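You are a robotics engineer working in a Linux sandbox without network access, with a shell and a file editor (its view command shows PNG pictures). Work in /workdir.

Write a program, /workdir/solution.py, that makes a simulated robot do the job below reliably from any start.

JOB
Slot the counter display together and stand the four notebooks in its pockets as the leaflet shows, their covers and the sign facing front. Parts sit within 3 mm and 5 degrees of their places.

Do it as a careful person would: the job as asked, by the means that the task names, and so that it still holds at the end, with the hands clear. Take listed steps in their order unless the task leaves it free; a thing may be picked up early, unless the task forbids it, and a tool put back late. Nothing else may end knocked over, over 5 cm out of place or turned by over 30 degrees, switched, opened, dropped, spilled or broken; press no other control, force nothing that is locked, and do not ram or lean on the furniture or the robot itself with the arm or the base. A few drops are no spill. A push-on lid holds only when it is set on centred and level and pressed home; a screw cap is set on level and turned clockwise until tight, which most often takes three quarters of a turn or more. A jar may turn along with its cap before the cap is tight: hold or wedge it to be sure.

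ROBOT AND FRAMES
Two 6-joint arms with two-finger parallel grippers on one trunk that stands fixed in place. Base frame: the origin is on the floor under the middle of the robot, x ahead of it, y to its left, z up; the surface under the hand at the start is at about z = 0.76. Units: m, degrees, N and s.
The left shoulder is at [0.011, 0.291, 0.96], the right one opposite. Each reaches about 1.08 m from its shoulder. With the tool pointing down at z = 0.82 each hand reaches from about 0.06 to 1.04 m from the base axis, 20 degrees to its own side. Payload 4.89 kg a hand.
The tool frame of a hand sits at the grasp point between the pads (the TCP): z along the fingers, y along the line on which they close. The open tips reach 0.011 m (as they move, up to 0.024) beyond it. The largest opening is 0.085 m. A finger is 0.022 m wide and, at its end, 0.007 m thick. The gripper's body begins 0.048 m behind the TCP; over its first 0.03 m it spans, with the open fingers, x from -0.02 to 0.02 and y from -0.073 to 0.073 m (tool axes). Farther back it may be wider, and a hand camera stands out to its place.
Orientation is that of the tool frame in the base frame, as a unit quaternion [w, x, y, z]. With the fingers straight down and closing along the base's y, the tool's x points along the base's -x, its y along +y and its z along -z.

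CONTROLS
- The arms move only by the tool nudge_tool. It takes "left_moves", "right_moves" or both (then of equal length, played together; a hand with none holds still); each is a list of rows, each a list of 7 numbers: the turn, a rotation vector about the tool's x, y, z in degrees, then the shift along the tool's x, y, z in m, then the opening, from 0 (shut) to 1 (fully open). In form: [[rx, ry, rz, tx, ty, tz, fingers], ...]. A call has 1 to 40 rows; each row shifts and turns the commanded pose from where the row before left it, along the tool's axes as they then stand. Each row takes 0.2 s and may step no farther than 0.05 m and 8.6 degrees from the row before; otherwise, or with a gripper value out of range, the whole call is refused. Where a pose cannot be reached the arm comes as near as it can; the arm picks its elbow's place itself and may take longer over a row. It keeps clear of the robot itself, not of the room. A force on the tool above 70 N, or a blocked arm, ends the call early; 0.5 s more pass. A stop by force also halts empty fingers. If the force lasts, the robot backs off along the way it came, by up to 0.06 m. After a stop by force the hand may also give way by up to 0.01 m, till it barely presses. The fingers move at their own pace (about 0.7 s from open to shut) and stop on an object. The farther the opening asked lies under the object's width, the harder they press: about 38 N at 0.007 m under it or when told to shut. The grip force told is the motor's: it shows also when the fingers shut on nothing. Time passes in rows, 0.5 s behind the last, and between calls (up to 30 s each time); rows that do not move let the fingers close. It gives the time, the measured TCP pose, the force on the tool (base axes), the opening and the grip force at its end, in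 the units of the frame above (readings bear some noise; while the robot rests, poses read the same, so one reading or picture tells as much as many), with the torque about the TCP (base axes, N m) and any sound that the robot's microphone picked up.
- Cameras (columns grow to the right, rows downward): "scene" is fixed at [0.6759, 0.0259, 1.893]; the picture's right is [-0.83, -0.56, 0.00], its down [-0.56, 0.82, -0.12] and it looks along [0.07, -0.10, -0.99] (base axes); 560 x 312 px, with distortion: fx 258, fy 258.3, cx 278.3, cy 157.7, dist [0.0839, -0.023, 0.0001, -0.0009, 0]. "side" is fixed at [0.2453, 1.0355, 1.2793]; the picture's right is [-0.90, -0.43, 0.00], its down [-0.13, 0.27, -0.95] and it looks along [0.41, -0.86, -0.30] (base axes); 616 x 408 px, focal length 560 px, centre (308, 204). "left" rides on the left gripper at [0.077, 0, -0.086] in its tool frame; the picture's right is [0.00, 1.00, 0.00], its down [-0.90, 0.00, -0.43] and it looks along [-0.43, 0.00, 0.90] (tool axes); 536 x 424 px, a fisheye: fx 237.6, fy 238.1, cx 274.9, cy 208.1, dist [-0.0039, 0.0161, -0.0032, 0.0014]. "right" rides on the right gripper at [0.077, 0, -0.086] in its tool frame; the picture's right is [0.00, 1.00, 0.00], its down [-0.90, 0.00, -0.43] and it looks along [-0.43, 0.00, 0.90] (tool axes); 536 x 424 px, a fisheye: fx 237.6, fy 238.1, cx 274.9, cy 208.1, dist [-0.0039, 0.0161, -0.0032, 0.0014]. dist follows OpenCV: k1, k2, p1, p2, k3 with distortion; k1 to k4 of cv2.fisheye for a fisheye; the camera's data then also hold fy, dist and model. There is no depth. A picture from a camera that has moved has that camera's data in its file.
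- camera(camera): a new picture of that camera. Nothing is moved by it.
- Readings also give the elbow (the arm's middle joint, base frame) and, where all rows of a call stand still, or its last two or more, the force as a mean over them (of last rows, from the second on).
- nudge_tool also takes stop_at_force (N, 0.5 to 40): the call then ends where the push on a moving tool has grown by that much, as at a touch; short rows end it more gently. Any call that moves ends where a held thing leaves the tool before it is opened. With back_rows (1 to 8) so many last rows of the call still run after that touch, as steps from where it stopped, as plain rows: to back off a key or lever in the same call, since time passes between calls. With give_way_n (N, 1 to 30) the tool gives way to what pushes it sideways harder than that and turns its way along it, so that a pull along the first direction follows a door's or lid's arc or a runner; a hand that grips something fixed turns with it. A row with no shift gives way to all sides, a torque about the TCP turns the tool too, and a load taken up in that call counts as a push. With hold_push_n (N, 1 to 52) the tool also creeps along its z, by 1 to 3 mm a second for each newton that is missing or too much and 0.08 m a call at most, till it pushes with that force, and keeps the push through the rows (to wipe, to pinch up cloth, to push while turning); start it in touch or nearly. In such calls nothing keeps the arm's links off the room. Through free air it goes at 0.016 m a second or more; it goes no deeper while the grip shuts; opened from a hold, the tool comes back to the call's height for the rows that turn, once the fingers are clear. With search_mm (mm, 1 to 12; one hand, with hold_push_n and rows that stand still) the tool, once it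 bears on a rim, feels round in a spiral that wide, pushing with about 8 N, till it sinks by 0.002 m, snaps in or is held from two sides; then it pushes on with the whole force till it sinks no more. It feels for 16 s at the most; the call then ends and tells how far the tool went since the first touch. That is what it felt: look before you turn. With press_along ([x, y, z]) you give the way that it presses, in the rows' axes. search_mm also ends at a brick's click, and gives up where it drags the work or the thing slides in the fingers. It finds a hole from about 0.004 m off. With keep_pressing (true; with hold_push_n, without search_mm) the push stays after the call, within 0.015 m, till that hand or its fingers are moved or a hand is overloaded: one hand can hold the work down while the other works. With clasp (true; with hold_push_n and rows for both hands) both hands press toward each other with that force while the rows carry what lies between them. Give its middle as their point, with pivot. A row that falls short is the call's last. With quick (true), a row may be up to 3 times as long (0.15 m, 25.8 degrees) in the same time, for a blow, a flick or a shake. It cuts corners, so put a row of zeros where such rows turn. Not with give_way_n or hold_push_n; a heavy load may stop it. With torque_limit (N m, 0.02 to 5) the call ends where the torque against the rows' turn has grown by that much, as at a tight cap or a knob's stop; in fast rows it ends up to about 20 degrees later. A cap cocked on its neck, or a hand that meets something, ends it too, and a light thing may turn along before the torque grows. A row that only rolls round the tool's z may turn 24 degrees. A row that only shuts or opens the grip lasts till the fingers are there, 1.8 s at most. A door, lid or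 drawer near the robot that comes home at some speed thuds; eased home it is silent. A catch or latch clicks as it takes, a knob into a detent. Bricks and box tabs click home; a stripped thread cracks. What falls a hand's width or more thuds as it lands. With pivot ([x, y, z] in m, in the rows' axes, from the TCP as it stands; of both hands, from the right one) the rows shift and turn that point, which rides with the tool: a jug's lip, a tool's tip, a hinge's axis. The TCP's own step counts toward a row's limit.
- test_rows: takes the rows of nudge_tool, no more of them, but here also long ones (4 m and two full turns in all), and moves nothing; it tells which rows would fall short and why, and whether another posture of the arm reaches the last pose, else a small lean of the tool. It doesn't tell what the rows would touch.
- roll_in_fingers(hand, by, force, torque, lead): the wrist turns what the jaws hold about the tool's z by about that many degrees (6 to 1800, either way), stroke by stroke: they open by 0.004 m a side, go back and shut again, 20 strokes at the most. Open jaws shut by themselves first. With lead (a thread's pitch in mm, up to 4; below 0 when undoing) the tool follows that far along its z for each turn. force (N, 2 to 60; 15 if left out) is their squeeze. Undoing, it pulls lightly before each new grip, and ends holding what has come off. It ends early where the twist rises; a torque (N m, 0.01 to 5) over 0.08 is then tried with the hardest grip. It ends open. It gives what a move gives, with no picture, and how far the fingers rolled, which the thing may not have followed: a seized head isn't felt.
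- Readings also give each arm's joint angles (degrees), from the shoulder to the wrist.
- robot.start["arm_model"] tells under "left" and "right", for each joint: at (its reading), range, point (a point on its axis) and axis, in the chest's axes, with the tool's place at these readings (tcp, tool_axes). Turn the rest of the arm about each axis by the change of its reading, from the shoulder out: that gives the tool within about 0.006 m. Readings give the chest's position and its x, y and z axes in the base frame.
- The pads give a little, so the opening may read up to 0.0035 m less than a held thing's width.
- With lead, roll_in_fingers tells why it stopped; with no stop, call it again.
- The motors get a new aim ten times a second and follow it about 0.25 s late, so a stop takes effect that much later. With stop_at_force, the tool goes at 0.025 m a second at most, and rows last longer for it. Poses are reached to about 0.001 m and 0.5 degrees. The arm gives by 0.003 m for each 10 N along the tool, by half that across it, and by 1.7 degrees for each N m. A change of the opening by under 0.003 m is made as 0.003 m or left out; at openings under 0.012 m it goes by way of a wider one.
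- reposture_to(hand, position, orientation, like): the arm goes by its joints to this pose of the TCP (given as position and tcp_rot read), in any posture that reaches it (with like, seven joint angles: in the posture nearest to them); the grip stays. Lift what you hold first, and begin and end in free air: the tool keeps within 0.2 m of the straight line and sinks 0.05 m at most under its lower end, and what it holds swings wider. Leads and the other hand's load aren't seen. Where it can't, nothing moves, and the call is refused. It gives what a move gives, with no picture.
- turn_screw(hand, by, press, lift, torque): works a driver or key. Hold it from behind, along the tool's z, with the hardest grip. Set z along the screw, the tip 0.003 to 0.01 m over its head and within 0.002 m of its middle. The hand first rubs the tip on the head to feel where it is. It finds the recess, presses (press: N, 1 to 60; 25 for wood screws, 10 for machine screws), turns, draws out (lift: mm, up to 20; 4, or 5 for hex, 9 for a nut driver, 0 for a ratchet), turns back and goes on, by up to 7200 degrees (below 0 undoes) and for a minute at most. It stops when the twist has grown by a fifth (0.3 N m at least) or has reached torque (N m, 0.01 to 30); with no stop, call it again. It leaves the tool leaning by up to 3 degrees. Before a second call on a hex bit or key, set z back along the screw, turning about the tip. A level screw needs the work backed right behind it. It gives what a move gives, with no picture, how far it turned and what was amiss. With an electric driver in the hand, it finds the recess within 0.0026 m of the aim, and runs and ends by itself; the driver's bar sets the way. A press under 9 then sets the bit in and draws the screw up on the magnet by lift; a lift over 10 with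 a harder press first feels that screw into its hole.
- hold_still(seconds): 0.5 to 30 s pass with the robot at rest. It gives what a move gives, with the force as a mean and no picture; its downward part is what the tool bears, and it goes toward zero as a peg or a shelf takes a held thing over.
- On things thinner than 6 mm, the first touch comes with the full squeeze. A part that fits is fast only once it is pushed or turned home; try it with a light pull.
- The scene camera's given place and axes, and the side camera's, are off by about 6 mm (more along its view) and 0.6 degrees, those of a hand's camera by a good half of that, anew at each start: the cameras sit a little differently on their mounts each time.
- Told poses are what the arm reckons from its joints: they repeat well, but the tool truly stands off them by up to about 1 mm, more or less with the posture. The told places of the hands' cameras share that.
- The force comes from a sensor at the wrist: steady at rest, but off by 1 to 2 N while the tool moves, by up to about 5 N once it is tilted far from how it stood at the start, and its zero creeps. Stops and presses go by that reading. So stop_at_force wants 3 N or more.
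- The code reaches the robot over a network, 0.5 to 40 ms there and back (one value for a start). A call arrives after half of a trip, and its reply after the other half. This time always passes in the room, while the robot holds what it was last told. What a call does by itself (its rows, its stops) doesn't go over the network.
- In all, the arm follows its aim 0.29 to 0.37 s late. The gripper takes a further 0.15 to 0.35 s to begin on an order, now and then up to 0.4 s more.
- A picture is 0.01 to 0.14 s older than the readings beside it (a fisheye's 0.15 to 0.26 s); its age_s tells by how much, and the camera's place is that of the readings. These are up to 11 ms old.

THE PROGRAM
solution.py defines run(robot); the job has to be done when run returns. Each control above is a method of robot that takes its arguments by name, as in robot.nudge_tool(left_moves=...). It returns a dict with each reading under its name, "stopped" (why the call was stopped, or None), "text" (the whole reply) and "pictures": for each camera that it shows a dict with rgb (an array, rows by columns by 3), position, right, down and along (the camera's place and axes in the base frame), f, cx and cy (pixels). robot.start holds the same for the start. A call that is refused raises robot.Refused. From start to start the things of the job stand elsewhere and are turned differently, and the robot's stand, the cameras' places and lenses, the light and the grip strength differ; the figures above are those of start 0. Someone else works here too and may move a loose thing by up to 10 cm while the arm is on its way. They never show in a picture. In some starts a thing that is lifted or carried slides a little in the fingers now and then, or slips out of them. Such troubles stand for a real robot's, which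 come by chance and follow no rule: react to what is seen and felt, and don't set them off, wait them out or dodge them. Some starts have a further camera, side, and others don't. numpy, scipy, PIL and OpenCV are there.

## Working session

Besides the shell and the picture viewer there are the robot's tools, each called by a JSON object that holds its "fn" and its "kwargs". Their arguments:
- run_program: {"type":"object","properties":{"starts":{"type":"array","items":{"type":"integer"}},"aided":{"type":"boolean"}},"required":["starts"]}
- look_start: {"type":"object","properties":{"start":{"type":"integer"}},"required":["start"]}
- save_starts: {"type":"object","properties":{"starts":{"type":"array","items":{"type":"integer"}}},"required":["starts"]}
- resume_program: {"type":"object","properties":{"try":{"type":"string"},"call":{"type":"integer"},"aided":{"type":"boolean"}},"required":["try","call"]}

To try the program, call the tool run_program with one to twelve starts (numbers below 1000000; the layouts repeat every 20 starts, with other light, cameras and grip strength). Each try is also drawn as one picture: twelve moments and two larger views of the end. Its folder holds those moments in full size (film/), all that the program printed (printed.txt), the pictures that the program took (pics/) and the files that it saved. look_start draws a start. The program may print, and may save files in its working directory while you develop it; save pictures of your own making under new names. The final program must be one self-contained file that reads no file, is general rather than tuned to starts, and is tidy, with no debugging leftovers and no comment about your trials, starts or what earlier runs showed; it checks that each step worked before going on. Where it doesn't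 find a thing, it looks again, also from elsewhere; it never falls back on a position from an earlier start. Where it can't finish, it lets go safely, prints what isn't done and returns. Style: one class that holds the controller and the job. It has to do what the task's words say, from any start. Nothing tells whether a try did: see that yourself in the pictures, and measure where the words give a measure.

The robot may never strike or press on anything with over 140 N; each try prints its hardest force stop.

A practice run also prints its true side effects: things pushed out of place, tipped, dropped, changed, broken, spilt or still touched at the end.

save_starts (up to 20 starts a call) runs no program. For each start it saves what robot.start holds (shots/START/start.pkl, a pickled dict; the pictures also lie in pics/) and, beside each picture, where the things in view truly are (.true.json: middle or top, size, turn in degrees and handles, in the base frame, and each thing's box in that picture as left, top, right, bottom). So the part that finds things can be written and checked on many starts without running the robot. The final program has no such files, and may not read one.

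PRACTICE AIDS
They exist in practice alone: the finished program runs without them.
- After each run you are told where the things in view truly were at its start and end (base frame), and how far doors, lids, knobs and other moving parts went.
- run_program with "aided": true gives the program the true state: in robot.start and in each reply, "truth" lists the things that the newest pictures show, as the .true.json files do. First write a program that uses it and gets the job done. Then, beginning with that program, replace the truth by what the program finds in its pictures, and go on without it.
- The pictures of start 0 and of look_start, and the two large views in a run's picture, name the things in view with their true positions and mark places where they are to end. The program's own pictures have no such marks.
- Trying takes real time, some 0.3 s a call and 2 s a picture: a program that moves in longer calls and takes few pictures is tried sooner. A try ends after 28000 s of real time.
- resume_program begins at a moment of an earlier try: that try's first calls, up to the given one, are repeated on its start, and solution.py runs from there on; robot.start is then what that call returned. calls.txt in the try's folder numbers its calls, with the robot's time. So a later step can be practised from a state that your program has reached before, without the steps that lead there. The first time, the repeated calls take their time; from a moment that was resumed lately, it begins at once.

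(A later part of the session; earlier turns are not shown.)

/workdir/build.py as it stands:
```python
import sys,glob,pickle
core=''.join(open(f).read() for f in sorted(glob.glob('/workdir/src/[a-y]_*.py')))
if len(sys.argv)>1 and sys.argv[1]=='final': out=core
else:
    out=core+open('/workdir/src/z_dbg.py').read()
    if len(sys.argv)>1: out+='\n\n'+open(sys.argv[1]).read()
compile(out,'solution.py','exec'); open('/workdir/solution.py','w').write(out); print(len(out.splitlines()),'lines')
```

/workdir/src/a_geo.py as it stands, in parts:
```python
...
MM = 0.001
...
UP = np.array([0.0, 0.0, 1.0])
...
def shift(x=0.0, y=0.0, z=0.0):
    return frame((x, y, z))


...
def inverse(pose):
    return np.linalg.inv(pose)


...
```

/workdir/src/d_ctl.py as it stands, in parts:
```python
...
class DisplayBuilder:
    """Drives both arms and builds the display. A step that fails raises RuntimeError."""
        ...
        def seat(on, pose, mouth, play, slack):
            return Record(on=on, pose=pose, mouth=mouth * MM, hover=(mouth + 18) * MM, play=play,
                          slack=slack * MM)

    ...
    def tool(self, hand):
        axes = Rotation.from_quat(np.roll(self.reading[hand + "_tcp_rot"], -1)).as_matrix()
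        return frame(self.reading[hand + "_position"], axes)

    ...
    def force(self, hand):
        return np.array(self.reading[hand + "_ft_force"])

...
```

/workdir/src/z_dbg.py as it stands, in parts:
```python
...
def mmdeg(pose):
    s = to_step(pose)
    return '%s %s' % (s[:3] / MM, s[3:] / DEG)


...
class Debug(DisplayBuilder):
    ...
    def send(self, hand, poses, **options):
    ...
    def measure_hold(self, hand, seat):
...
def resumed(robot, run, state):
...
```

```bash
cd /workdir && cut -c1-260 runs/006_start9/printed.txt | tail -n 120; cat replay.py
```

```text
[ 76  132s cpu  11]  lower 5 height 16.6 dF [ 0.1 -0.4  1.2]
[ 79  134s cpu  11]  hold left cheek vs seat [-0.38 -0.46 20.12] [-0.23  0.38  0.41] | in hand [-0.27  0.03 -0.39] [ 0.04  0.38 -0.  ] | holder [ 0.31  0.02 -0.18] [ 0.02 -0.1  -0.03] sup 0.76 0.84 case 18
[ 84  138s cpu  11]  hold left cheek vs seat [ 1.41  0.89 19.42] [ 0.21 -0.36 -0.22] | in hand [ 0.21 -0.18  0.38] [-0.07 -0.21 -0.01] | holder [-0.24 -0.02  0.06] [-0.05  0.07  0.04] sup 0.79 0.82 case 19
[ 89  142s cpu  12]  hold left cheek vs seat [-1.22 -0.77 18.52] [-0.3   0.15 -0.18] | in hand [-0.1   0.07  0.1 ] [-0.04  0.03 -0.01] | holder [0.15 0.03 0.07] [ 0.02 -0.01 -0.04] sup 0.78 0.83 case 20
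[ 94  146s cpu  12]  hold left cheek vs seat [ 1.18  0.14 18.96] [ 0.1  -0.21  0.18] | in hand [ 0.28 -0.19  0.26] [-0.08 -0.15 -0.03] | holder [-0.03  0.1   0.1 ] [-0.01 -0.03  0.07] sup 0.77 0.82 case 21
[ 99  150s cpu  12]  hold left cheek vs seat [-0.42  0.81 19.16] [ 0.08 -0.26  0.27] | in hand [-0.11 -0.12 -0.14] [-0.01 -0.01  0.01] | holder [ 0.03 -0.29  0.05] [ 0.    0.04 -0.08] sup 0.77 0.81 case 22
[104  154s cpu  12]  hold left cheek vs seat [-1.04 -0.06 18.21] [ 0.06  0.32 -0.3 ] | in hand [-0.2  -0.06 -0.26] [-0.02  0.14 -0.04] | holder [-0.17  0.2  -0.21] [0.   0.01 0.07] sup 0.80 0.83 case 23
[108  162s cpu  12]    send right 18 {'stop_at_force': 5} err [ 1.49  0.74 -2.43] [-0.32  0.03  0.14] F [-0.2  0.4  1.5] gap 4.1 q [ 25.9  59.2  43.3 102.2  89.5  26.3] stopped in row 18 (right hand): the force on the tool changed by as mu []
[108  162s cpu  12]  lower 5 height 0.5 dF [-0.4  0.1  1.2]
[112  166s cpu  13]  seated left cheek True [-0.39  0.33  0.65] [ 0.28  0.35 -0.14] sup 0.79 vs truth [-0.04 -0.93 -0.79] yaw -0.1 tilt 0 case 24
[112  166s cpu  13]  === MOVE middle cheek to base right x 12 z -7 lean 0 flip 0 cost 0.13
[115  175s cpu  13]  locate cheek rack True agree [0.95 0.61] sup [0.63 0.78 0.7 ] moved [-0.37 -1.54 -0.06] [0.01 0.04 0.34] vs truth [ 1.1  -0.58 -0.88] yaw 0.2 tilt 0 case 25
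[118  183s cpu  13]  locate cheek rack True agree [0.95 0.71] sup [0.67 0.84 0.79] moved [ 0.8   0.47 -0.21] [-0.01 -0.01 -0.06] vs truth [ 1.85 -0.04 -1.09] yaw 0.1 tilt 0 case 26
[130  208s cpu  14]  hold middle cheek vs seat [-0.44  0.51 33.83] [0.17 0.15 0.48] | in hand [ 0.96 -0.8   0.7 ] [0.08 0.1  0.23] | holder [-0.37  0.4   0.5 ] [-0.02 -0.    0.03] sup 0.78 0.84 case 27
[133  212s cpu  14]    send right 3 {'stop_at_force': 6} err [1.72 1.87 0.49] [-0.23  0.2  -0.18] F [-0.6 -0.2  0.6] gap 4.1 q [ 19.5  48.9  60.2 109.2  89.9  19.7]  []
[135  212s cpu  14]  hold middle cheek vs seat [-0.32  0.6  18.89] [0.03 0.08 0.01] | in hand [ 0.08 -0.02 -0.12] [-0.1   0.01  0.03] | holder [0.1  0.1  0.01] [ 0.04  0.08 -0.08] sup 0.81 0.80 case 28
[140  216s cpu  14]  hold middle cheek vs seat [ 0.97  0.52 18.68] [ 0.   -0.06 -0.08] | in hand [ 0.11 -0.05 -0.15] [-0.05 -0.18 -0.02] | holder [0.04 0.12 0.06] [-0.02 -0.04  0.08] sup 0.83 0.80 case 29
[142  219s cpu  14]    send right 3 {'stop_at_force': 6} err [2.12 1.48 0.38] [-0.26  0.23 -0.12] F [-0.6  0.4  0.5] gap 4.1 q [ 19.5  48.8  60.3 109.2  89.9  19.8]  []
[145  220s cpu  15]  hold middle cheek vs seat [ 0.43 -0.29 19.06] [-0.09  0.05 -0.08] | in hand [-0.07 -0.15 -0.12] [-0.03  0.1   0.  ] | holder [-0.12 -0.32 -0.3 ] [ 0.07 -0.01  0.  ] sup 0.82 0.83 case 30
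[150  224s cpu  15]  hold middle cheek vs seat [-0.63 -0.33 19.85] [-0.13  0.12 -0.04] | in hand [-0.2   0.06  0.04] [-0.05  0.06 -0.01] | holder [ 0.06 -0.1   0.04] [-0.   -0.   -0.06] sup 0.83 0.83 case 31
[155  228s cpu  15]  hold middle cheek vs seat [-0.03 -0.32 19.66] [-0.16 -0.33 -0.11] | in hand [0.23 0.02 0.34] [-0.03  0.01 -0.01] | holder [0.02 0.01 0.05] [-0.    0.01  0.06] sup 0.81 0.81 case 32
[158  232s cpu  16]    send right 3 {'stop_at_force': 6} err [ 2.24  1.19 -0.6 ] [0.13 0.07 0.12] F [-0.6 -0.3  0.4] gap 4.1 q [ 19.4  48.8  60.4 109.2  89.9  19.7]  []
[159  235s cpu  16]    send right 18 {'stop_at_force': 5} err [  2.12   1.57 -19.  ] [0.13 0.07 0.12] F [-0.8  0.1  0.3] gap 4.1 q [ 19.4  48.9  60.6 109.6  89.9  19.7] stopped in row 8 (right hand): the force on the tool changed by as muc []
[159  235s cpu  16]  lower 5 height 16.5 dF [-0.2  0.4 -0.1]
[160  236s cpu  16]    send right 4 {} err [2.04 1.69 0.46] [0.13 0.07 0.12] F [0.2 0.6 0.1] gap 4.1 q [ 19.4  48.7  60.4 109.1  89.9  19.7]  []
[162  236s cpu  16]  hold middle cheek vs seat [-0.69 -0.56 20.17] [-0.19  0.15 -0.11] | in hand [-0.36 -0.19 -0.57] [-0.02  0.01 -0.04] | holder [-0.1   0.15 -0.18] [ 0.01 -0.01 -0.03] sup 0.83 0.81 case 33
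[167  240s cpu  16]  hold middle cheek vs seat [-0.52  0.62 19.57] [ 0.31 -0.03  0.39] | in hand [0.35 0.12 0.4 ] [ 0.   -0.12 -0.09] | holder [ 0.07 -0.09  0.19] [-0.04  0.07 -0.02] sup 0.83 0.81 case 34
[168  242s cpu  16]    send right 3 {'stop_at_force': 6} err [ 2.1   1.51 -0.12] [ 0.    0.19 -0.16] F [0.2 0.  0. ] gap 4.1 q [ 19.5  48.8  60.3 109.2  89.9  19.7]  []
[172  244s cpu  17]  hold middle cheek vs seat [ 0.33 -0.06 19.35] [-0.18  0.13 -0.18] | in hand [-0.38 -0.11 -0.17] [-0.05  0.12  0.05] | holder [-0.13 -0.03 -0.04] [-0.02 -0.04  0.04] sup 0.82 0.82 case 35
[177  248s cpu  17]  hold middle cheek vs seat [ 0.16 -0.21 18.96] [-0.21  0.2  -0.14] | in hand [-0.13 -0.11  0.1 ] [-0.01  0.04  0.03] | holder [ 0.06 -0.05 -0.02] [ 0.03 -0.03 -0.01] sup 0.81 0.83 case 36
[182  252s cpu  17]  hold middle cheek vs seat [ 0.64  0.16 19.29] [ 0.28 -0.43 -0.15] | in hand [0.39 0.39 0.27] [ 0.01 -0.16 -0.01] | holder [0.11 0.3  0.15] [-0.03  0.01  0.01] sup 0.83 0.82 case 37
[186  258s cpu  17]    send right 18 {'stop_at_force': 5} err [  1.52   0.77 -18.49] [-0.34  0.09 -0.27] F [-0.4  0.4  1. ] gap 4.1 q [ 19.3  48.9  60.7 109.8  89.5  19. ] stopped in row 9 (right hand): the force on the tool changed by as muc []
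[186  258s cpu  17]  lower 5 height 16.4 dF [0.6 0.1 0.5]
[189  260s cpu  17]  hold middle cheek vs seat [-0.21  0.23 20.3 ] [0.32 0.24 0.35] | in hand [ 0.09 -0.01 -0.18] [ 0.06  0.27 -0.07] | holder [ 0.12 -0.06 -0.1 ] [ 0.03  0.06 -0.  ] sup 0.82 0.82 case 38
[194  264s cpu  18]  hold middle cheek vs seat [-1.15 -0.34 19.04] [-0.2   0.31 -0.2 ] | in hand [-0.47  0.04  0.11] [-0.07  0.02  0.05] | holder [-0.21  0.01  0.07] [-0.01 -0.04  0.03] sup 0.80 0.82 case 39
[198  270s cpu  18]    send right 17 {'stop_at_force': 5} err [  1.42   1.33 -13.47] [0.   0.3  0.15] F [-0.9 -0.2 -1. ] gap 4.1 q [ 19.5  49.   61.1 110.5  90.1  19.7] stopped in row 12 (right hand): the force on the tool changed by as mu []
[198  270s cpu  18]  lower 5 height 12.3 dF [-0.5 -0.7 -1.5]
[199  273s cpu  18]    send right 9 {'stop_at_force': 8} err [ 1.55  1.5  -2.31] [0.   0.3  0.15] F [-0.3  0.1  5.7] gap 4.1 q [ 19.5  49.7  61.6 111.7  90.   19.7]  []
[199  273s cpu  18]  lower 8 height 0.6 dF [0.6 0.3 6.7]
[203  278s cpu  18]  seated middle cheek True [-0.26 -0.39  0.48] [-0.21  0.12 -0.1 ] sup 0.78 vs truth [-0.37 -0.83 -0.71] yaw -0.1 tilt 0 case 40
[203  278s cpu  18]  === MOVE right cheek to base right x 6 z -15 lean 0 flip 0 cost 0.11
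[206  286s cpu  19]  locate cheek rack True agree [0.91 0.67] sup [0.67 0.82] moved [-0.86 -1.19  0.16] [-0.02  0.02  0.46] vs truth [ 1.1  -1.3  -0.94] yaw -0.4 tilt 0 case 41
[209  294s cpu  19]  locate cheek rack True agree [0.88 0.75] sup [0.73 0.82] moved [0.56 0.45 0.04] [ 0.1  -0.   -0.04] vs truth [ 1.62 -0.82 -0.9 ] yaw -0.5 tilt 0 case 42
[214  302s cpu  19]    send right 3 {'stop_at_force': 6} err [-1.37 -0.21  2.23] [ 0.08 -0.15 -0.19] F [-0.4  0.6  1. ] gap 17.3 q [  0.4  45.3  70.3 115.3  90.1  -5.2]  []
[217  308s cpu  19]    send right 12 {} err [-1.76  0.01  1.99] [ 0.08 -0.15 -0.19] F [-0.2  0.  -0.4] gap 4.1 q [  0.5  43.2  68.3 111.2  90.1  -5.2]  []
[218  312s cpu  19]    send right 19 {} err [-1.55  0.23  2.24] [-0.19 -0.43 -0.19] F [-0.4 -0.2  0.7] gap 4.1 q [ 12.   41.6  72.8 115.   89.8  11.8]  []
[221  317s cpu  19]  hold right cheek vs seat [ 1.67 -0.25 30.57] [ 0.2  -0.76  0.2 ] | in hand [-0.74 -0.83 -0.7 ] [ 0.02 -0.26  0.05] | holder [-0.34 -0.28  0.44] [0.01 0.07 0.04] sup 0.79 0.82 case 43
[222  319s cpu  19]    send right 4 {'stop_at_force': 6} err [-1.94  0.62  1.77] [-0.04 -0.39 -0.39] F [0.  0.2 0.3] gap 4.1 q [ 12.2  42.7  72.3 114.7  90.   12. ]  []
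[223  320s cpu  19]    send right 3 {'stop_at_force': 6} err [-1.15  0.21  2.42] [-0.04 -0.39 -0.39] F [0.1 0.4 0.1] gap 4.1 q [ 12.1  42.6  72.7 114.9  90.   11.9]  []
[224  321s cpu  19]    send right 3 {'stop_at_force': 6} err [-1.34  0.7   2.05] [-0.04 -0.39 -0.39] F [-0.6 -0.1  0.4] gap 4.1 q [ 12.2  42.7  72.3 114.7  90.   12. ]  []
[226  321s cpu  20]  hold right cheek vs seat [ 0.1   0.25 19.31] [-0.22  0.33  0.22] | in hand [-0.27  0.25 -0.04] [-0.07  0.22 -0.03] | holder [-0.1   0.26  0.03] [ 0.01 -0.07 -0.06] sup 0.77 0.81 case 44
[227  323s cpu  20]    send right 3 {'stop_at_force': 6} err [-2.1   0.3   1.79] [ 0.18 -0.06 -0.03] F [-0.2  0.6  0.5] gap 4.1 q [ 12.1  42.7  72.4 114.7  90.   12.4]  []
[229  325s cpu  20]    send right 3 {'stop_at_force': 6} err [-1.32  0.87  2.37] [ 0.18 -0.06 -0.03] F [-0.7  0.3  0.2] gap 4.1 q [ 12.2  42.7  72.6 114.9  90.   12.5]  []
[231  325s cpu  20]  hold right cheek vs seat [-1.    0.4  18.48] [-0.23  0.31 -0.35] | in hand [ 0.   -0.09  0.12] [-0.01 -0.02  0.06] | holder [ 0.08 -0.07 -0.07] [-0.    0.    0.06] sup 0.78 0.80 case 45
[236  329s cpu  20]  hold right cheek vs seat [ 0.8   0.93 18.07] [ 0.3  -0.24  0.22] | in hand [ 0.68 -0.19 -0.2 ] [-0.07 -0.1  -0.02] | holder [ 0.28 -0.29  0.02] [-0.02 -0.02 -0.02] sup 0.75 0.80 case 46
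[241  334s cpu  21]  hold right cheek vs seat [-0.28  0.24 19.17] [-0.27 -0.28 -0.39] | in hand [-0.15  0.33  0.11] [ 0.03 -0.03 -0.  ] | holder [ 0.05  0.49 -0.04] [0.02 0.02 0.03] sup 0.77 0.80 case 47
[243  336s cpu  21]    send right 3 {'stop_at_force': 6} err [-1.77  0.65  1.65] [-0.08 -0.16 -0.09] F [-0.7  0.3 -0.3] gap 4.1 q [ 12.   42.7  72.6 115.   89.5  11.8]  []
[246  337s cpu  21]  hold right cheek vs seat [-0.74 -0.23 19.  ] [0.28 0.09 0.19] | in hand [ 0.33 -0.25  0.14] [ 0.06 -0.22 -0.02] | holder [-0.05 -0.21  0.13] [-0.02 -0.01 -0.03] sup 0.77 0.81 case 48
[250  344s cpu  21]    send right 18 {'stop_at_force': 5} err [-0.76 -0.17 -8.82] [ 0.1  -0.19 -0.29] F [-0.4  0.  -1.4] gap 4.1 q [ 12.2  43.4  73.  115.9  90.   12. ] stopped in row 13 (right hand): the force on the tool changed by as mu []
[250  344s cpu  21]  lower 5 height 8.4 dF [ 0.   0.3 -1.5]
[251  346s cpu  21]    send right 6 {'stop_at_force': 8} err [-1.2   0.23 -4.01] [ 0.1  -0.19 -0.29] F [-1.9 -0.4  4.8] gap 4.1 q [ 12.2  43.8  73.1 116.5  90.   12. ]  []
[251  346s cpu  21]  lower 8 height 2.5 dF [-1.5 -0.4  6.2]
[252  348s cpu  21]  lower 12 height 0.6 dF [-1.  -0.2  5.4]
[254  353s cpu  21]    send right 12 {} err [ 0.68 -0.09  2.64] [-0. -0.  0.] F [-0.4  0.5 -0.1] gap 16.8 q [ 12.2  41.2  71.  111.9  90.   12. ]  []
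[256  353s cpu  21]  seated right cheek True [-0.06  0.21  0.47] [0.03 0.14 0.22] sup 0.74 vs truth [-0.39 -0.6  -0.12] yaw 0.3 tilt 0 case 49
[256  353s cpu  21]  === MOVE low panel to base left x 20 z 0 lean 0 flip 0 cost 0.31
[257  358s cpu  21]    send right 22 {} err [1.4 0.2 3.7] [-0.23 -0.23  0.34] F [ 0.1 -0.1 -0.3] gap 16.8 q [-11.3 -16.8 108.1  91.4  89.8 -11. ]  []
[260  364s cpu  22]  locate panel rack True agree [0.89 0.74] sup [0.54 0.87 0.73 0.83 0.75] moved [ 0.06 -0.66  0.99] [-0.01 -0.03  0.01] vs truth [-0.92  0.86 -0.5 ] yaw 0.4 tilt 0 case 50
[263  372s cpu  22]  locate panel rack True agree [0.87 0.71] sup [0.56 0.8  0.82 0.84 0.09] moved [0.46 0.24 0.46] [-0.   -0.02  0.03] vs truth [-0.46  0.61 -0.04] yaw 0.4 tilt 0 case 51
[275  396s cpu  23]  hold low panel vs seat [-0.13 -2.86 64.61] [-0.49 -0.02 -0.24] | in hand [-0.8  -0.01  0.08] [-0.02 -0.08  0.01] | holder [0.48 0.94 0.33] [0.03 0.12 0.02] sup 0.78 0.75 case 52
[280  401s cpu  23]  hold low panel vs seat [-0.04  0.54 49.01] [0.16 0.02 0.29] | in hand [-0.01 -0.33  0.32] [-0.01  0.03  0.05] | holder [-0.26  0.27  0.61] [-0.01  0.    0.  ] sup 0.82 0.68 case 53
[284  410s cpu  23]    send left 31 {'stop_at_force': 5} err [  0.5   -1.92 -17.28] [ 0.35 -0.    0.19] F [ 0.6  0.4 -2.3] gap 4.1 q [ 26.   50.8  59.5 110.4  90.  -64.2] stopped in row 22 (left hand): the force on the tool changed by as muc []
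[284  410s cpu  23]  lower 5 height 15.1 dF [ 0.3  0.2 -1.6]
[285  413s cpu  23]    send left 11 {'stop_at_force': 8} err [-0.5  -1.81 -2.61] [0.27 0.24 0.19] F [ 0.3 -3.9  2.6] gap 4.1 q [ 26.1  51.8  59.9 111.7  90.2 -64.1]  []
[285  413s cpu  23]  lower 8 height 0.5 dF [-0.3 -4.3  4.9]
[289  417s cpu  23]  seated low panel True [ 0.11 -0.42  0.69] [-0.5   0.18 -0.1 ] sup 0.84 vs truth [-0.12  0.03  0.05] yaw -0.0 tilt 0 case 54
[289  417s cpu  25]  === MOVE medium panel to base left x 20 z 3 lean 0 flip 0 cost 0.67
[292  428s cpu  26]  locate panel rack True agree [0.86 0.66] sup [0.62 0.69 0.67 0.46] moved [-0.08 -0.12 -0.61] [ 0.07 -0.12 -0.04] vs truth [-0.64  0.63 -0.65] yaw 0.4 tilt 0 case 55
[294  436s cpu  26]    send left 10 {'stop_at_force': 12} err [1.19 0.57 2.16] [ 0.35 -0.12 -0.08] F [0.1 0.1 0.1] gap 16.3 q [  3.6  31.5  88.9 120.   89.3 -51.9]  []
[295  436s cpu  26]  locate panel rack True agree [0.89 0.73] sup [0.67 0.76 0.71 0.6 ] moved [ 0.17 -0.54 -1.27] [-0.35  0.07  0.02] vs truth [-0.9   0.22 -1.91] yaw 0.4 tilt 0 case 56
[296  438s cpu  26]    send left 3 {} err [1.63 0.11 2.01] [ 0.37  0.   -0.25] F [ 0.3  0.  -0.2] gap 16.3 q [  3.8  31.5  88.7 119.8  89.8 -51.6]  []
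[298  440s cpu  26]    send left 3 {} err [1.47 1.25 2.61] [ 0.37  0.   -0.25] F [ 0.1 -0.1 -0.2] gap 16.3 q [  3.8  31.7  88.5 119.8  89.8 -51.6]  []
[307  461s cpu  27]  hold medium panel vs seat [ 0.99 -1.49 79.77] [0.11 0.05 0.07] | in hand [ 0.14 -0.23  3.08] [0.01 0.18 0.11] | holder [-0.31  0.25 -0.07] [ 0.02 -0.   -0.01] sup 0.74 0.81 case 57
[311  471s cpu  27]    send left 35 {'stop_at_force': 5} err [ -0.59  -2.23 -26.4 ] [-0.3   0.03 -0.02] F [-0.3 -0.5 -0.9] gap 4.1 q [ 25.5  51.1  53.6 104.8  90.  -64.5] stopped in row 23 (left hand): the force on the tool changed by as muc []
[311  471s cpu  27]  lower 5 height 25.1 dF [-0.3 -0.6 -0.3]
[312  472s cpu  27]    send left 15 {'stop_at_force': 8} err [ -1.69  -2.23 -24.19] [-0.38  0.11  0.14] F [ 0.2 -2.4 -1.3] gap 4.1 q [ 25.6  51.3  53.7 105.2  90.2 -64.4] stopped in row 5 (left hand): the force on the tool changed by as much []
[312  472s cpu  27]  lower 8 height 22.0 dF [ 0.5 -1.9 -0.4]
[313  474s cpu  27]    send left 13 {'stop_at_force': 12} err [ -1.28  -2.01 -18.39] [-0.38  0.11  0.14] F [ 0.3 -1.3 -1.9] gap 4.1 q [ 25.6  51.5  54.2 105.8  90.1 -64.5] stopped in row 6 (left hand): the force on the tool changed by as much []
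[313  474s cpu  27]  lower 12 height 16.4 dF [ 0.1  1.1 -0.6]
[316  477s cpu  29]  find base score 0.31 [765.26 -41.16 758.6 ] 3.0 vs truth [ 16.26 -14.16 -39.4 ] yaw 3.0 tilt 5 case 58
[316  477s cpu  29]  locate base False agree [0.36 0.19] sup [0.28 0.23 0.08 0.17 0.11] moved [0. 0. 0.] [0. 0. 0.] vs truth [  0.75  -2.5  -38.22] yaw 0.0 tilt 5 case 59
[316  477s cpu  29]  hold medium panel vs seat [ 0.61  0.17 64.87] [ 0.11  0.05 -0.09] | in hand [0. 0. 0.] [-0. -0. -0.] | holder [0. 0. 0.] [0. 0. 0.] sup 0.74 0.28 case 60
[316  477s cpu  29]  !!! FAIL RuntimeError('the base does not show')
Traceback (most recent call last):
  File "solution.py", line 1545, in run
    J.build()
    ~~~~~~~^^
  File "solution.py", line 1366, in build
    self.move(part, part.home)
    ~~~~~~~~~^^^^^^^^^^^^^^^^^
  File "solution.py", line 1527, in move
    return super().move(part, seat)
           ~~~~~~~~~~~~^^^^^^^^^^^^
  File "solution.py", line 1343, in move
    self.insert(hand, seat)
    ~~~~~~~~~~~^^^^^^^^^^^^
  File "solution.py", line 1311, in insert
    self.align(hand, seat, bias + aside * min(seat.slack, 0.5 * MM))
    ~~~~~~~~~~^^^^^^^^^^^^^^^^^^^^^^^^^^^^^^^^^^^^^^^^^^^^^^^^^^^^^^
  File "solution.py", line 1281, in align
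    self.measure_hold(hand, seat)
    ~~~~~~~~~~~~~~~~~^^^^^^^^^^^^
  File "solution.py", line 1502, in measure_hold
    super().measure_hold(hand, seat)
    ~~~~~~~~~~~~~~~~~~~~^^^^^^^^^^^^
  File "solution.py", line 1261, in measure_hold
    raise RuntimeError(f"the {holder.name} does not show")
RuntimeError: the base does not show

[316  477s cpu  29]  END
import sys,glob,os
exec(''.join(open(f).read() for f in sorted(glob.glob('/workdir/src/[a-z]_*.py')))+open('/workdir/devlib.py').read())
_J={}
def rundir(r): return r if '/' in r else sorted(glob.glob('/workdir/runs/%s*'%r))[-1]
def builder(run):
    if run not in _J: _J[run]=DisplayBuilder(Record(start=load(rundir(run)+'/start.pkl')))
    return _J[run]
def get_view(J,run,i):
    d=load(rundir(run)+'/view_%03d.pkl'%i); lens=dict(d['lens'],rgb=cv2.imdecode(d['lens']['rgb'],1))
    v=make_view(lens,d['hand'],J.mounts[d['hand']],d['balls']); v.truth=d['truth']; v.index=i; return v
def get_case(run,n,when='before'):
    c=load(glob.glob(rundir(run)+'/case_%03d_*.pkl'%n)[0]); J=builder(run); load_state(J,c[when])
    return J,c,[get_view(J,run,i) for i in c['views']]
def named(J,n): return next(b for b in all_bodies(J) if b.name==n)
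def overlay(v,J,scale=2,crop=None,bodies=None,rot=True):
    im=cv2.resize(v.lens['rgb'][...,::-1],None,fx=scale,fy=scale,interpolation=cv2.INTER_CUBIC)
    for b in (J.bodies if bodies is None else bodies):
        for p in seen_edges(v,b,J.bodies)[1]:
            cv2.circle(im,tuple(np.round(((p+0.5)*scale-0.5)*8).astype(int)),6,(0,0,255) if b.on is not None else (0,200,0),-1,cv2.LINE_AA,3)
    if crop is not None:
        c=project(v.lens,carry(inverse(eye_of(v)),crop[0]))*scale; r=crop[1]*scale
        im=cv2.getRectSubPix(im,(int(2*r),int(2*r)),tuple(map(float,c)))
    return im[::-1,::-1] if rot else im
if __name__=='__main__':
    run=sys.argv[1]; ims=[]
    for n in sys.argv[2:]:
        J,c,V=get_case(run,int(n),'after'); ims+=[overlay(v,J,1.5 if len(sys.argv)+len(V)<7 else 1) for v in V]
    cv2.imwrite('/workdir/v/o.png',mosaic(ims,2 if len(ims)<5 else 3))
```

```bash
cd /workdir && cat > x3.py <<'EOF'
def run(robot):
    J = resumed(robot, '006_start9', 'case_057_hold.pkl')
    h = 'left'
    part = J.held[h].part; seat = part.home
    def raw(poses, **o):
        r = DisplayBuilder.send(J, h, poses, **o)
        if not r: J.aim[h] = poses[-1]
        return r
    def show(tag):
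        print(tag, 'part vs seat', mmdeg(inverse(seat.on.pose @ seat.pose) @ part.pose), 'F', J.force(h), 'T', np.array(J.reading[h + '_wrist_torque']), 'aim-tool', (J.aim[h] - J.tool(h))[:3, 3] / MM, J.reading.get('sound'), flush=True)
    goal = seat.on.pose @ seat.pose @ inverse(J.held[h].pose)
    raw([shift(z=0.075) @ goal] * 4); show('hover')
    for z in list(range(66, -8, -3)):
        raw([shift(z=z * MM) @ goal] * 4); show('z %d' % z)
        if J.force(h)[2] > 35: break
    print(J.reading['text'])
    J.measure_hold(h, seat)
EOF
python3 build.py x3.py
```

```text
1579 lines
```

{"fn": "resume_program", "kwargs": {"try": "runs/006_start9", "call": 307, "aided": true}}

```text
start 9: the program ran to its end; ended at 500 s after 28 calls; force stops 0; side effects: display medium is still touched; picture: runs/009_start9/film.png
truly, at the start (base frame, m): plywood cheek middle [0.8, -0.2, 0.816], turned -85.0 degrees; plywood cheek middle [0.803, -0.239, 0.816], turned -85.0 degrees; plywood cheek middle [0.806, -0.279, 0.816], turned -85.0 degrees; low cross panel middle [0.657, 0.229, 0.795], turned -56.0 degrees; medium cross panel middle [0.698, 0.257, 0.808], turned -56.0 degrees; tall cross panel middle [0.739, 0.285, 0.82], turned -56.0 degrees; display sign middle [0.778, 0.312, 0.881], turned -56.0 degrees; green display notebook middle [0.749, -0.399, 0.841], turned -88.0 degrees; purple display notebook middle [0.799, -0.397, 0.841], turned -88.0 degrees; red display notebook middle [0.848, -0.395, 0.841], turned -88.0 degrees; orange display notebook middle [0.898, -0.393, 0.841], turned -88.0 degrees; panel holder middle [0.719, 0.271, 0.775], turned -56.0 degrees
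truly, at the end (base frame, m): plywood cheek middle [0.75, 0.073, 0.812], turned -91.0 degrees; plywood cheek middle [0.749, -0.029, 0.812], turned -90.0 degrees; plywood cheek middle [0.749, -0.133, 0.812], turned -90.0 degrees; low cross panel middle [0.717, -0.029, 0.808], turned -90.0 degrees; medium cross panel middle [0.734, -0.029, 0.821], turned -90.0 degrees; tall cross panel middle [0.739, 0.285, 0.82], turned -56.0 degrees; display sign middle [0.778, 0.312, 0.881], turned -56.0 degrees; green display notebook middle [0.749, -0.399, 0.841], turned -88.0 degrees; purple display notebook middle [0.799, -0.397, 0.841], turned -88.0 degrees; red display notebook middle [0.848, -0.395, 0.841], turned -88.0 degrees; orange display notebook middle [0.898, -0.393, 0.841], turned -88.0 degrees; display base middle [0.749, -0.028, 0.785], turned -90.0 degrees; cheek holder middle [0.803, -0.241, 0.773], turned -84.0 degrees; leaflet middle [1.069, -0.001, 0.893], turned -98.0 degrees; panel holder middle [0.719, 0.271, 0.775], turned -56.0 degrees; notebook holder middle [0.824, -0.396, 0.781], turned -88.0 degrees
.14 -0.34] F [ 0.6 -1.1  2.7] T [ 0.07 -0.01  0.08] aim-tool [ 1.09  1.03 -0.95] None
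z 21 part vs seat [ 1.02 -0.61 24.1 ] [ 0.36  0.14 -0.26] F [ 0.5 -2.9  6. ] T [ 0.09 -0.01  0.12] aim-tool [ 1.19  1.23 -3.05] None
z 18 part vs seat [ 1.69 -0.44 22.86] [ 0.52  0.3  -0.09] F [ 1.3 -4.6  7.2] T [ 0.22 -0.11  0.18] aim-tool [ 1.19  2.13 -4.75] None
z 15 part vs seat [ 2.19 -0.48 19.56] [ 0.52  0.3  -0.26] F [ 1.5 -6.3  7.4] T [ 0.21 -0.13  0.16] aim-tool [ 1.29  2.63 -4.45] None
z 12 part vs seat [ 2.93 -0.18 16.8 ] [ 0.52  0.13 -0.26] F [ 1.9 -6.3  7.8] T [ 0.14 -0.06  0.14] aim-tool [ 0.99  3.13 -4.75] None
z 9 part vs seat [ 3.96 -0.25 15.15] [ 0.68 -0.03 -0.26] F [ 1.8 -9.2 10. ] T [ 0.1  -0.06  0.14] aim-tool [ 1.29  3.93 -6.15] None
z 6 part vs seat [ 2.75 -0.75  7.28] [ 0.36 -0.51 -0.42] F [ 1.3 -4.6  1.6] T [-0.16 -0.09  0.06] aim-tool [ 1.39  2.03 -1.45] None
z 3 part vs seat [ 2.35 -0.78  4.88] [ 0.19 -0.51 -0.42] F [-0.1 -3.5  3.1] T [-0.19  0.01  0.04] aim-tool [ 1.19  1.63 -2.05] None
z 0 part vs seat [ 2.15 -0.48  3.88] [ 0.19 -0.51 -0.42] F [-1.1  0.   7.1] T [-0.36  0.03  0.01] aim-tool [ 0.89  1.43 -4.05] None
z -3 part vs seat [ 1.07 -0.56  1.25] [ 0.27 -0.59 -0.42] F [-0.3  1.   7.5] T [-0.29  0.    0.02] aim-tool [ 1.09  0.23 -4.45] None
z -6 part vs seat [-0.08 -0.5  -0.87] [ 0.19 -0.35 -0.34] F [-0.2  3.9 10.5] T [-0.2   0.09  0.02] aim-tool [ 0.89 -0.57 -5.25] None
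time: 499.4
left_position: [0.7331, -0.0486, 0.86]
left_tcp_rot: [0.004, 0.71, 0.705, -0.002]
left_ft_force: [-0.2, 3.9, 10.5]
left_mean force: [-0.83, 3.25, 10.67]
left_wrist_torque: [-0.2, 0.09, 0.02]
left_finger_gap: 0.0041
left_grasp_force: 36.9
left_joint angles: [25.3, 51.9, 0.0, 56.0, 108.4, 89.6, -65.1]
left_elbow: [0.3591, 0.2708, 1.2219]
right_position: [0.5823, -0.1153, 1.0151]
right_tcp_rot: [0.328, -0.246, 0.908, 0.086]
right_ft_force: [-2.0, -0.4, -2.1]
right_mean force: [-2.02, -0.42, -2.11]
right_wrist_torque: [0.15, -0.35, -0.06]
right_finger_gap: 0.0852
right_grasp_force: 0.1
right_joint angles: [13.1, 6.0, 0.0, 122.4, 166.7, 79.4, -13.5]
right_elbow: [0.1021, -0.4031, 1.383]
left joints allow a turn about the tool's z of: [110.0, -240.0]
chest position: [-0.0002, 0.0002, 0.9601]
chest axes: [[1.0, 0.0, 0.0003], [0.0, 1.0, -0.0001], [-0.0003, 0.0001, 1.0]]
[ 28  499s cpu   2]  hold medium panel vs seat [0.2 0.1 1. ] [ 0.13  0.61 -0.16] | in hand [-0.84  0.22  2.08] [-0.12  1.02 -0.06] | holder [-0.4   1.08  0.19] [ 0.06  0.06 -0.24] sup 0.75 0.67 case 1
```

```bash
cd /workdir && cut -c1-200 runs/009_start9/printed.txt | head -30; python3 replay.py 009 1
```

```text
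hover part vs seat [-0.   -1.39 74.47] [0.11 0.05 0.07] F [-0.3 -0.1 -0.5] T [ 0.01 -0.05  0.02] aim-tool [1.49 0.13 0.55] None
z 66 part vs seat [ 0.1  -1.12 66.07] [ 0.11  0.05 -0.42] F [ 0.3  0.4 -0.4] T [-0.07  0.05  0.03] aim-tool [ 1.39  0.23 -0.05] None
z 63 part vs seat [ 0.21 -1.32 63.07] [ 0.11  0.05 -0.42] F [ 0.3  0.  -0.7] T [-0.02  0.02  0.03] aim-tool [ 1.59  0.33 -0.05] None
z 60 part vs seat [ 0.31 -1.22 59.67] [ 0.11  0.05 -0.42] F [ 0.2 -0.1 -0.5] T [-0.01  0.02  0.03] aim-tool [1.49 0.43 0.35] None
z 57 part vs seat [ 0.21 -1.41 56.67] [ 0.11  0.05 -0.42] F [ 0.  -0.1 -0.7] T [0.01 0.   0.04] aim-tool [1.69 0.33 0.35] None
z 54 part vs seat [ 0.11 -1.31 53.37] [ 0.11  0.05 -0.42] F [ 0.4 -0.1 -1.4] T [-0.01  0.01  0.03] aim-tool [1.59 0.23 0.65] None
z 51 part vs seat [ 0.2 -0.9 50.9] [ 0.19  0.14 -0.42] F [ 1.  -0.2  0. ] T [0.03 0.03 0.03] aim-tool [1.29 0.43 0.15] None
z 48 part vs seat [ 0.2 -0.9 48.3] [ 0.19  0.14 -0.42] F [0.5 0.1 0.7] T [0.03 0.02 0.04] aim-tool [ 1.29  0.43 -0.25] None
z 45 part vs seat [ 0.4  -0.79 44.8 ] [ 0.19  0.14 -0.42] F [0.1 0.  1.4] T [-0.01 -0.03  0.02] aim-tool [1.19 0.63 0.25] None
z 42 part vs seat [ 0.31 -0.89 42.4 ] [ 0.19  0.14 -0.42] F [ 0.2 -0.1  1.3] T [-0.02 -0.04  0.03] aim-tool [ 1.29  0.53 -0.35] None
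z 39 part vs seat [ 0.41 -0.69 39.3 ] [ 0.19  0.14 -0.42] F [0.2 0.  1.3] T [ 0.01 -0.04  0.02] aim-tool [ 1.09  0.63 -0.25] None
z 36 part vs seat [ 0.51 -0.89 36.5 ] [ 0.19  0.14 -0.42] F [ 0.2 -0.4  1.7] T [ 0.06 -0.02  0.03] aim-tool [ 1.29  0.73 -0.45] None
z 33 part vs seat [ 0.21 -0.99 33.6 ] [ 0.19  0.14 -0.42] F [ 0.  -0.2  1.3] T [ 0.05 -0.02  0.04] aim-tool [ 1.39  0.43 -0.55] None
z 30 part vs seat [ 0.51 -0.79 30.3 ] [ 0.19  0.14 -0.42] F [0.4 0.4 1.3] T [-0.04 -0.01  0.03] aim-tool [ 1.19  0.73 -0.25] None
z 27 part vs seat [ 0.22 -0.89 26.5 ] [ 0.19  0.14 -0.42] F [0.3 0.2 0.4] T [ 0.03 -0.01  0.03] aim-tool [1.29 0.43 0.55] None
z 24 part vs seat [ 0.82 -0.71 25.  ] [ 0.19  0.14 -0.34] F [ 0.6 -1.1  2.7] T [ 0.07 -0.01  0.08] aim-tool [ 1.09  1.03 -0.95] None
z 21 part vs seat [ 1.02 -0.61 24.1 ] [ 0.36  0.14 -0.26] F [ 0.5 -2.9  6. ] T [ 0.09 -0.01  0.12] aim-tool [ 1.19  1.23 -3.05] None
z 18 part vs seat [ 1.69 -0.44 22.86] [ 0.52  0.3  -0.09] F [ 1.3 -4.6  7.2] T [ 0.22 -0.11  0.18] aim-tool [ 1.19  2.13 -4.75] None
z 15 part vs seat [ 2.19 -0.48 19.56] [ 0.52  0.3  -0.26] F [ 1.5 -6.3  7.4] T [ 0.21 -0.13  0.16] aim-tool [ 1.29  2.63 -4.45] None
z 12 part vs seat [ 2.93 -0.18 16.8 ] [ 0.52  0.13 -0.26] F [ 1.9 -6.3  7.8] T [ 0.14 -0.06  0.14] aim-tool [ 0.99  3.13 -4.75] None
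z 9 part vs seat [ 3.96 -0.25 15.15] [ 0.68 -0.03 -0.26] F [ 1.8 -9.2 10. ] T [ 0.1  -0.06  0.14] aim-tool [ 1.29  3.93 -6.15] None
z 6 part vs seat [ 2.75 -0.75  7.28] [ 0.36 -0.51 -0.42] F [ 1.3 -4.6  1.6] T [-0.16 -0.09  0.06] aim-tool [ 1.39  2.03 -1.45] None
z 3 part vs seat [ 2.35 -0.78  4.88] [ 0.19 -0.51 -0.42] F [-0.1 -3.5  3.1] T [-0.19  0.01  0.04] aim-tool [ 1.19  1.63 -2.05] None
z 0 part vs seat [ 2.15 -0.48  3.88] [ 0.19 -0.51 -0.42] F [-1.1  0.   7.1] T [-0.36  0.03  0.01] aim-tool [ 0.89  1.43 -4.05] None
z -3 part vs seat [ 1.07 -0.56  1.25] [ 0.27 -0.59 -0.42] F [-0.3  1.   7.5] T [-0.29  0.    0.02] aim-tool [ 1.09  0.23 -4.45] None
z -6 part vs seat [-0.08 -0.5  -0.87] [ 0.19 -0.35 -0.34] F [-0.2  3.9 10.5] T [-0.2   0.09  0.02] aim-tool [ 0.89 -0.57 -5.25] None
time: 499.4
left_position: [0.7331, -0.0486, 0.86]
left_tcp_rot: [0.004, 0.71, 0.705, -0.002]
left_ft_force: [-0.2, 3.9, 10.5]
```

View /workdir/v/o.png

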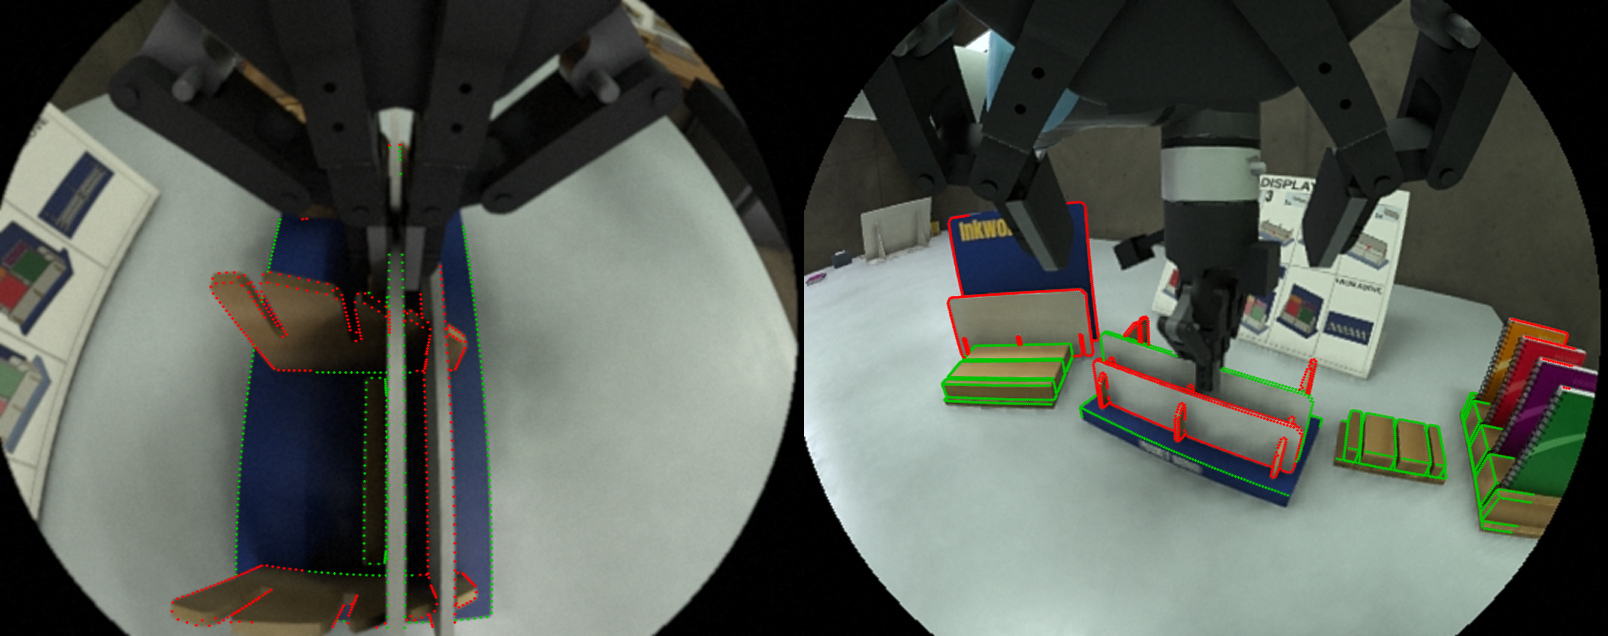

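```bash
cd /workdir && cat > x4.py <<'EOF'
def run(robot):
    J = resumed(robot, '006_start9', 'case_027_hold.pkl')
    h = 'right'
    part = J.held[h].part; seat = part.home
    def raw(poses, **o):
        r = DisplayBuilder.send(J, h, poses, **o)
        return r
    def show(tag):
        print(tag, 'part vs seat', mmdeg(inverse(seat.on.pose @ seat.pose) @ part.pose), 'F', J.force(h), 'T', np.array(J.reading[h + '_wrist_torque']), 'aim-tool', (J.aim[h] - J.tool(h))[:3, 3] / MM, J.reading.get('sound'), 't', J.reading['time'], flush=True)
    J.aim[h] = J.tool(h)
    goal = seat.on.pose @ seat.pose @ shift(y=1.3 * MM) @ inverse(J.held[h].pose)
    raw([shift(z=0.025) @ goal] + [shift(z=0.019) @ goal] * 4); show('hover')
    J.measure_hold(h, seat)
    down = J.tool(h)[:3, :3].T @ -UP
    raw([J.aim[h]] * 2, hold_push_n=12, search_mm=3, press_along=[float(v) for v in down]); show('search')
    print(J.reading['stopped']); print([l for l in J.reading['text'].split('\n') if l.split(':')[0] not in J.reading])
    raw([J.aim[h]] * 3); show('rest')
    J.measure_hold(h, seat)
EOF
python3 build.py x4.py
```

```text
1580 lines
```

{"fn": "resume_program", "kwargs": {"try": "runs/006_start9", "call": 130, "aided": true}}

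```text
start 9: the program ran to its end; ended at 220 s after 7 calls; force stops 0; side effects: display cheek1 is still touched; picture: runs/010_start9/film.png
truly, at the start (base frame, m): plywood cheek middle [0.8, -0.2, 0.816], turned -85.0 degrees; plywood cheek middle [0.803, -0.239, 0.816], turned -85.0 degrees; plywood cheek middle [0.806, -0.279, 0.816], turned -85.0 degrees; low cross panel middle [0.657, 0.229, 0.795], turned -56.0 degrees; medium cross panel middle [0.698, 0.257, 0.808], turned -56.0 degrees; tall cross panel middle [0.739, 0.285, 0.82], turned -56.0 degrees; display sign middle [0.778, 0.312, 0.881], turned -56.0 degrees; green display notebook middle [0.749, -0.399, 0.841], turned -88.0 degrees; purple display notebook middle [0.799, -0.397, 0.841], turned -88.0 degrees; red display notebook middle [0.848, -0.395, 0.841], turned -88.0 degrees; orange display notebook middle [0.898, -0.393, 0.841], turned -88.0 degrees; panel holder middle [0.719, 0.271, 0.775], turned -56.0 degrees
truly, at the end (base frame, m): plywood cheek middle [0.75, 0.072, 0.812], turned -90.0 degrees; plywood cheek middle [0.75, -0.031, 0.812], turned -90.0 degrees; plywood cheek middle [0.807, -0.281, 0.816], turned -84.0 degrees; low cross panel middle [0.657, 0.229, 0.795], turned -56.0 degrees; medium cross panel middle [0.698, 0.257, 0.808], turned -56.0 degrees; tall cross panel middle [0.739, 0.285, 0.82], turned -56.0 degrees; display sign middle [0.778, 0.312, 0.881], turned -56.0 degrees; green display notebook middle [0.749, -0.399, 0.841], turned -88.0 degrees; purple display notebook middle [0.799, -0.397, 0.841], turned -88.0 degrees; red display notebook middle [0.848, -0.395, 0.841], turned -88.0 degrees; orange display notebook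 middle [0.898, -0.393, 0.841], turned -88.0 degrees; display base middle [0.75, -0.031, 0.785], turned -90.0 degrees; cheek holder middle [0.803, -0.241, 0.773], turned -84.0 degrees; panel holder middle [0.719, 0.271, 0.775], turned -56.0 degrees; leaflet middle [1.069, -0.001, 0.893], turned -98.0 degrees; notebook holder middle [0.824, -0.396, 0.781], turned -88.0 degrees
hover part vs seat [-0.36  0.71 19.03] [ 0.17  0.15 -0.1 ] F [-0.3  0.6  0.6] T [-0.08 -0.03  0.  ] aim-tool [0.14 0.87 0.  ] None t 211.7
[  3  212s cpu   3]  hold middle cheek vs seat [-0.72  0.58 19.06] [ 0.01  0.23 -0.03] | in hand [-0.41 -0.08 -0.15] [-0.13  0.14  0.02] | holder [-0.07  0.06 -0.18] [ 0.03  0.07 -0.04] sup 0.79 0.81 case 1
search part vs seat [-0.07 -1.04  0.31] [ 0.13 -0.   -0.15] F [-0.6  0.   2. ] T [-0.03 -0.08 -0.01] aim-tool [0. 0. 0.] None t 218.6
stopped in row 2 (right hand): it sank and bears again, or is held from two sides; the commanded pose is now the measured one
[]
rest part vs seat [-0.07 -1.04  0.31] [ 0.13 -0.   -0.15] F [-0.2  0.   0.4] T [-0.01 -0.04 -0.02] aim-tool [0. 0. 0.] None t 219.8
[  7  220s cpu   3]  hold middle cheek vs seat [-0.52 -0.07  0.62] [ 0.06  0.68 -0.04] | in hand [-0.43 -0.07  0.47] [-0.02  0.64  0.01] | holder [ 0.02 -1.04  0.17] [ 0.04 -0.04 -0.1 ] sup 0.77 0.82 case 2
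```

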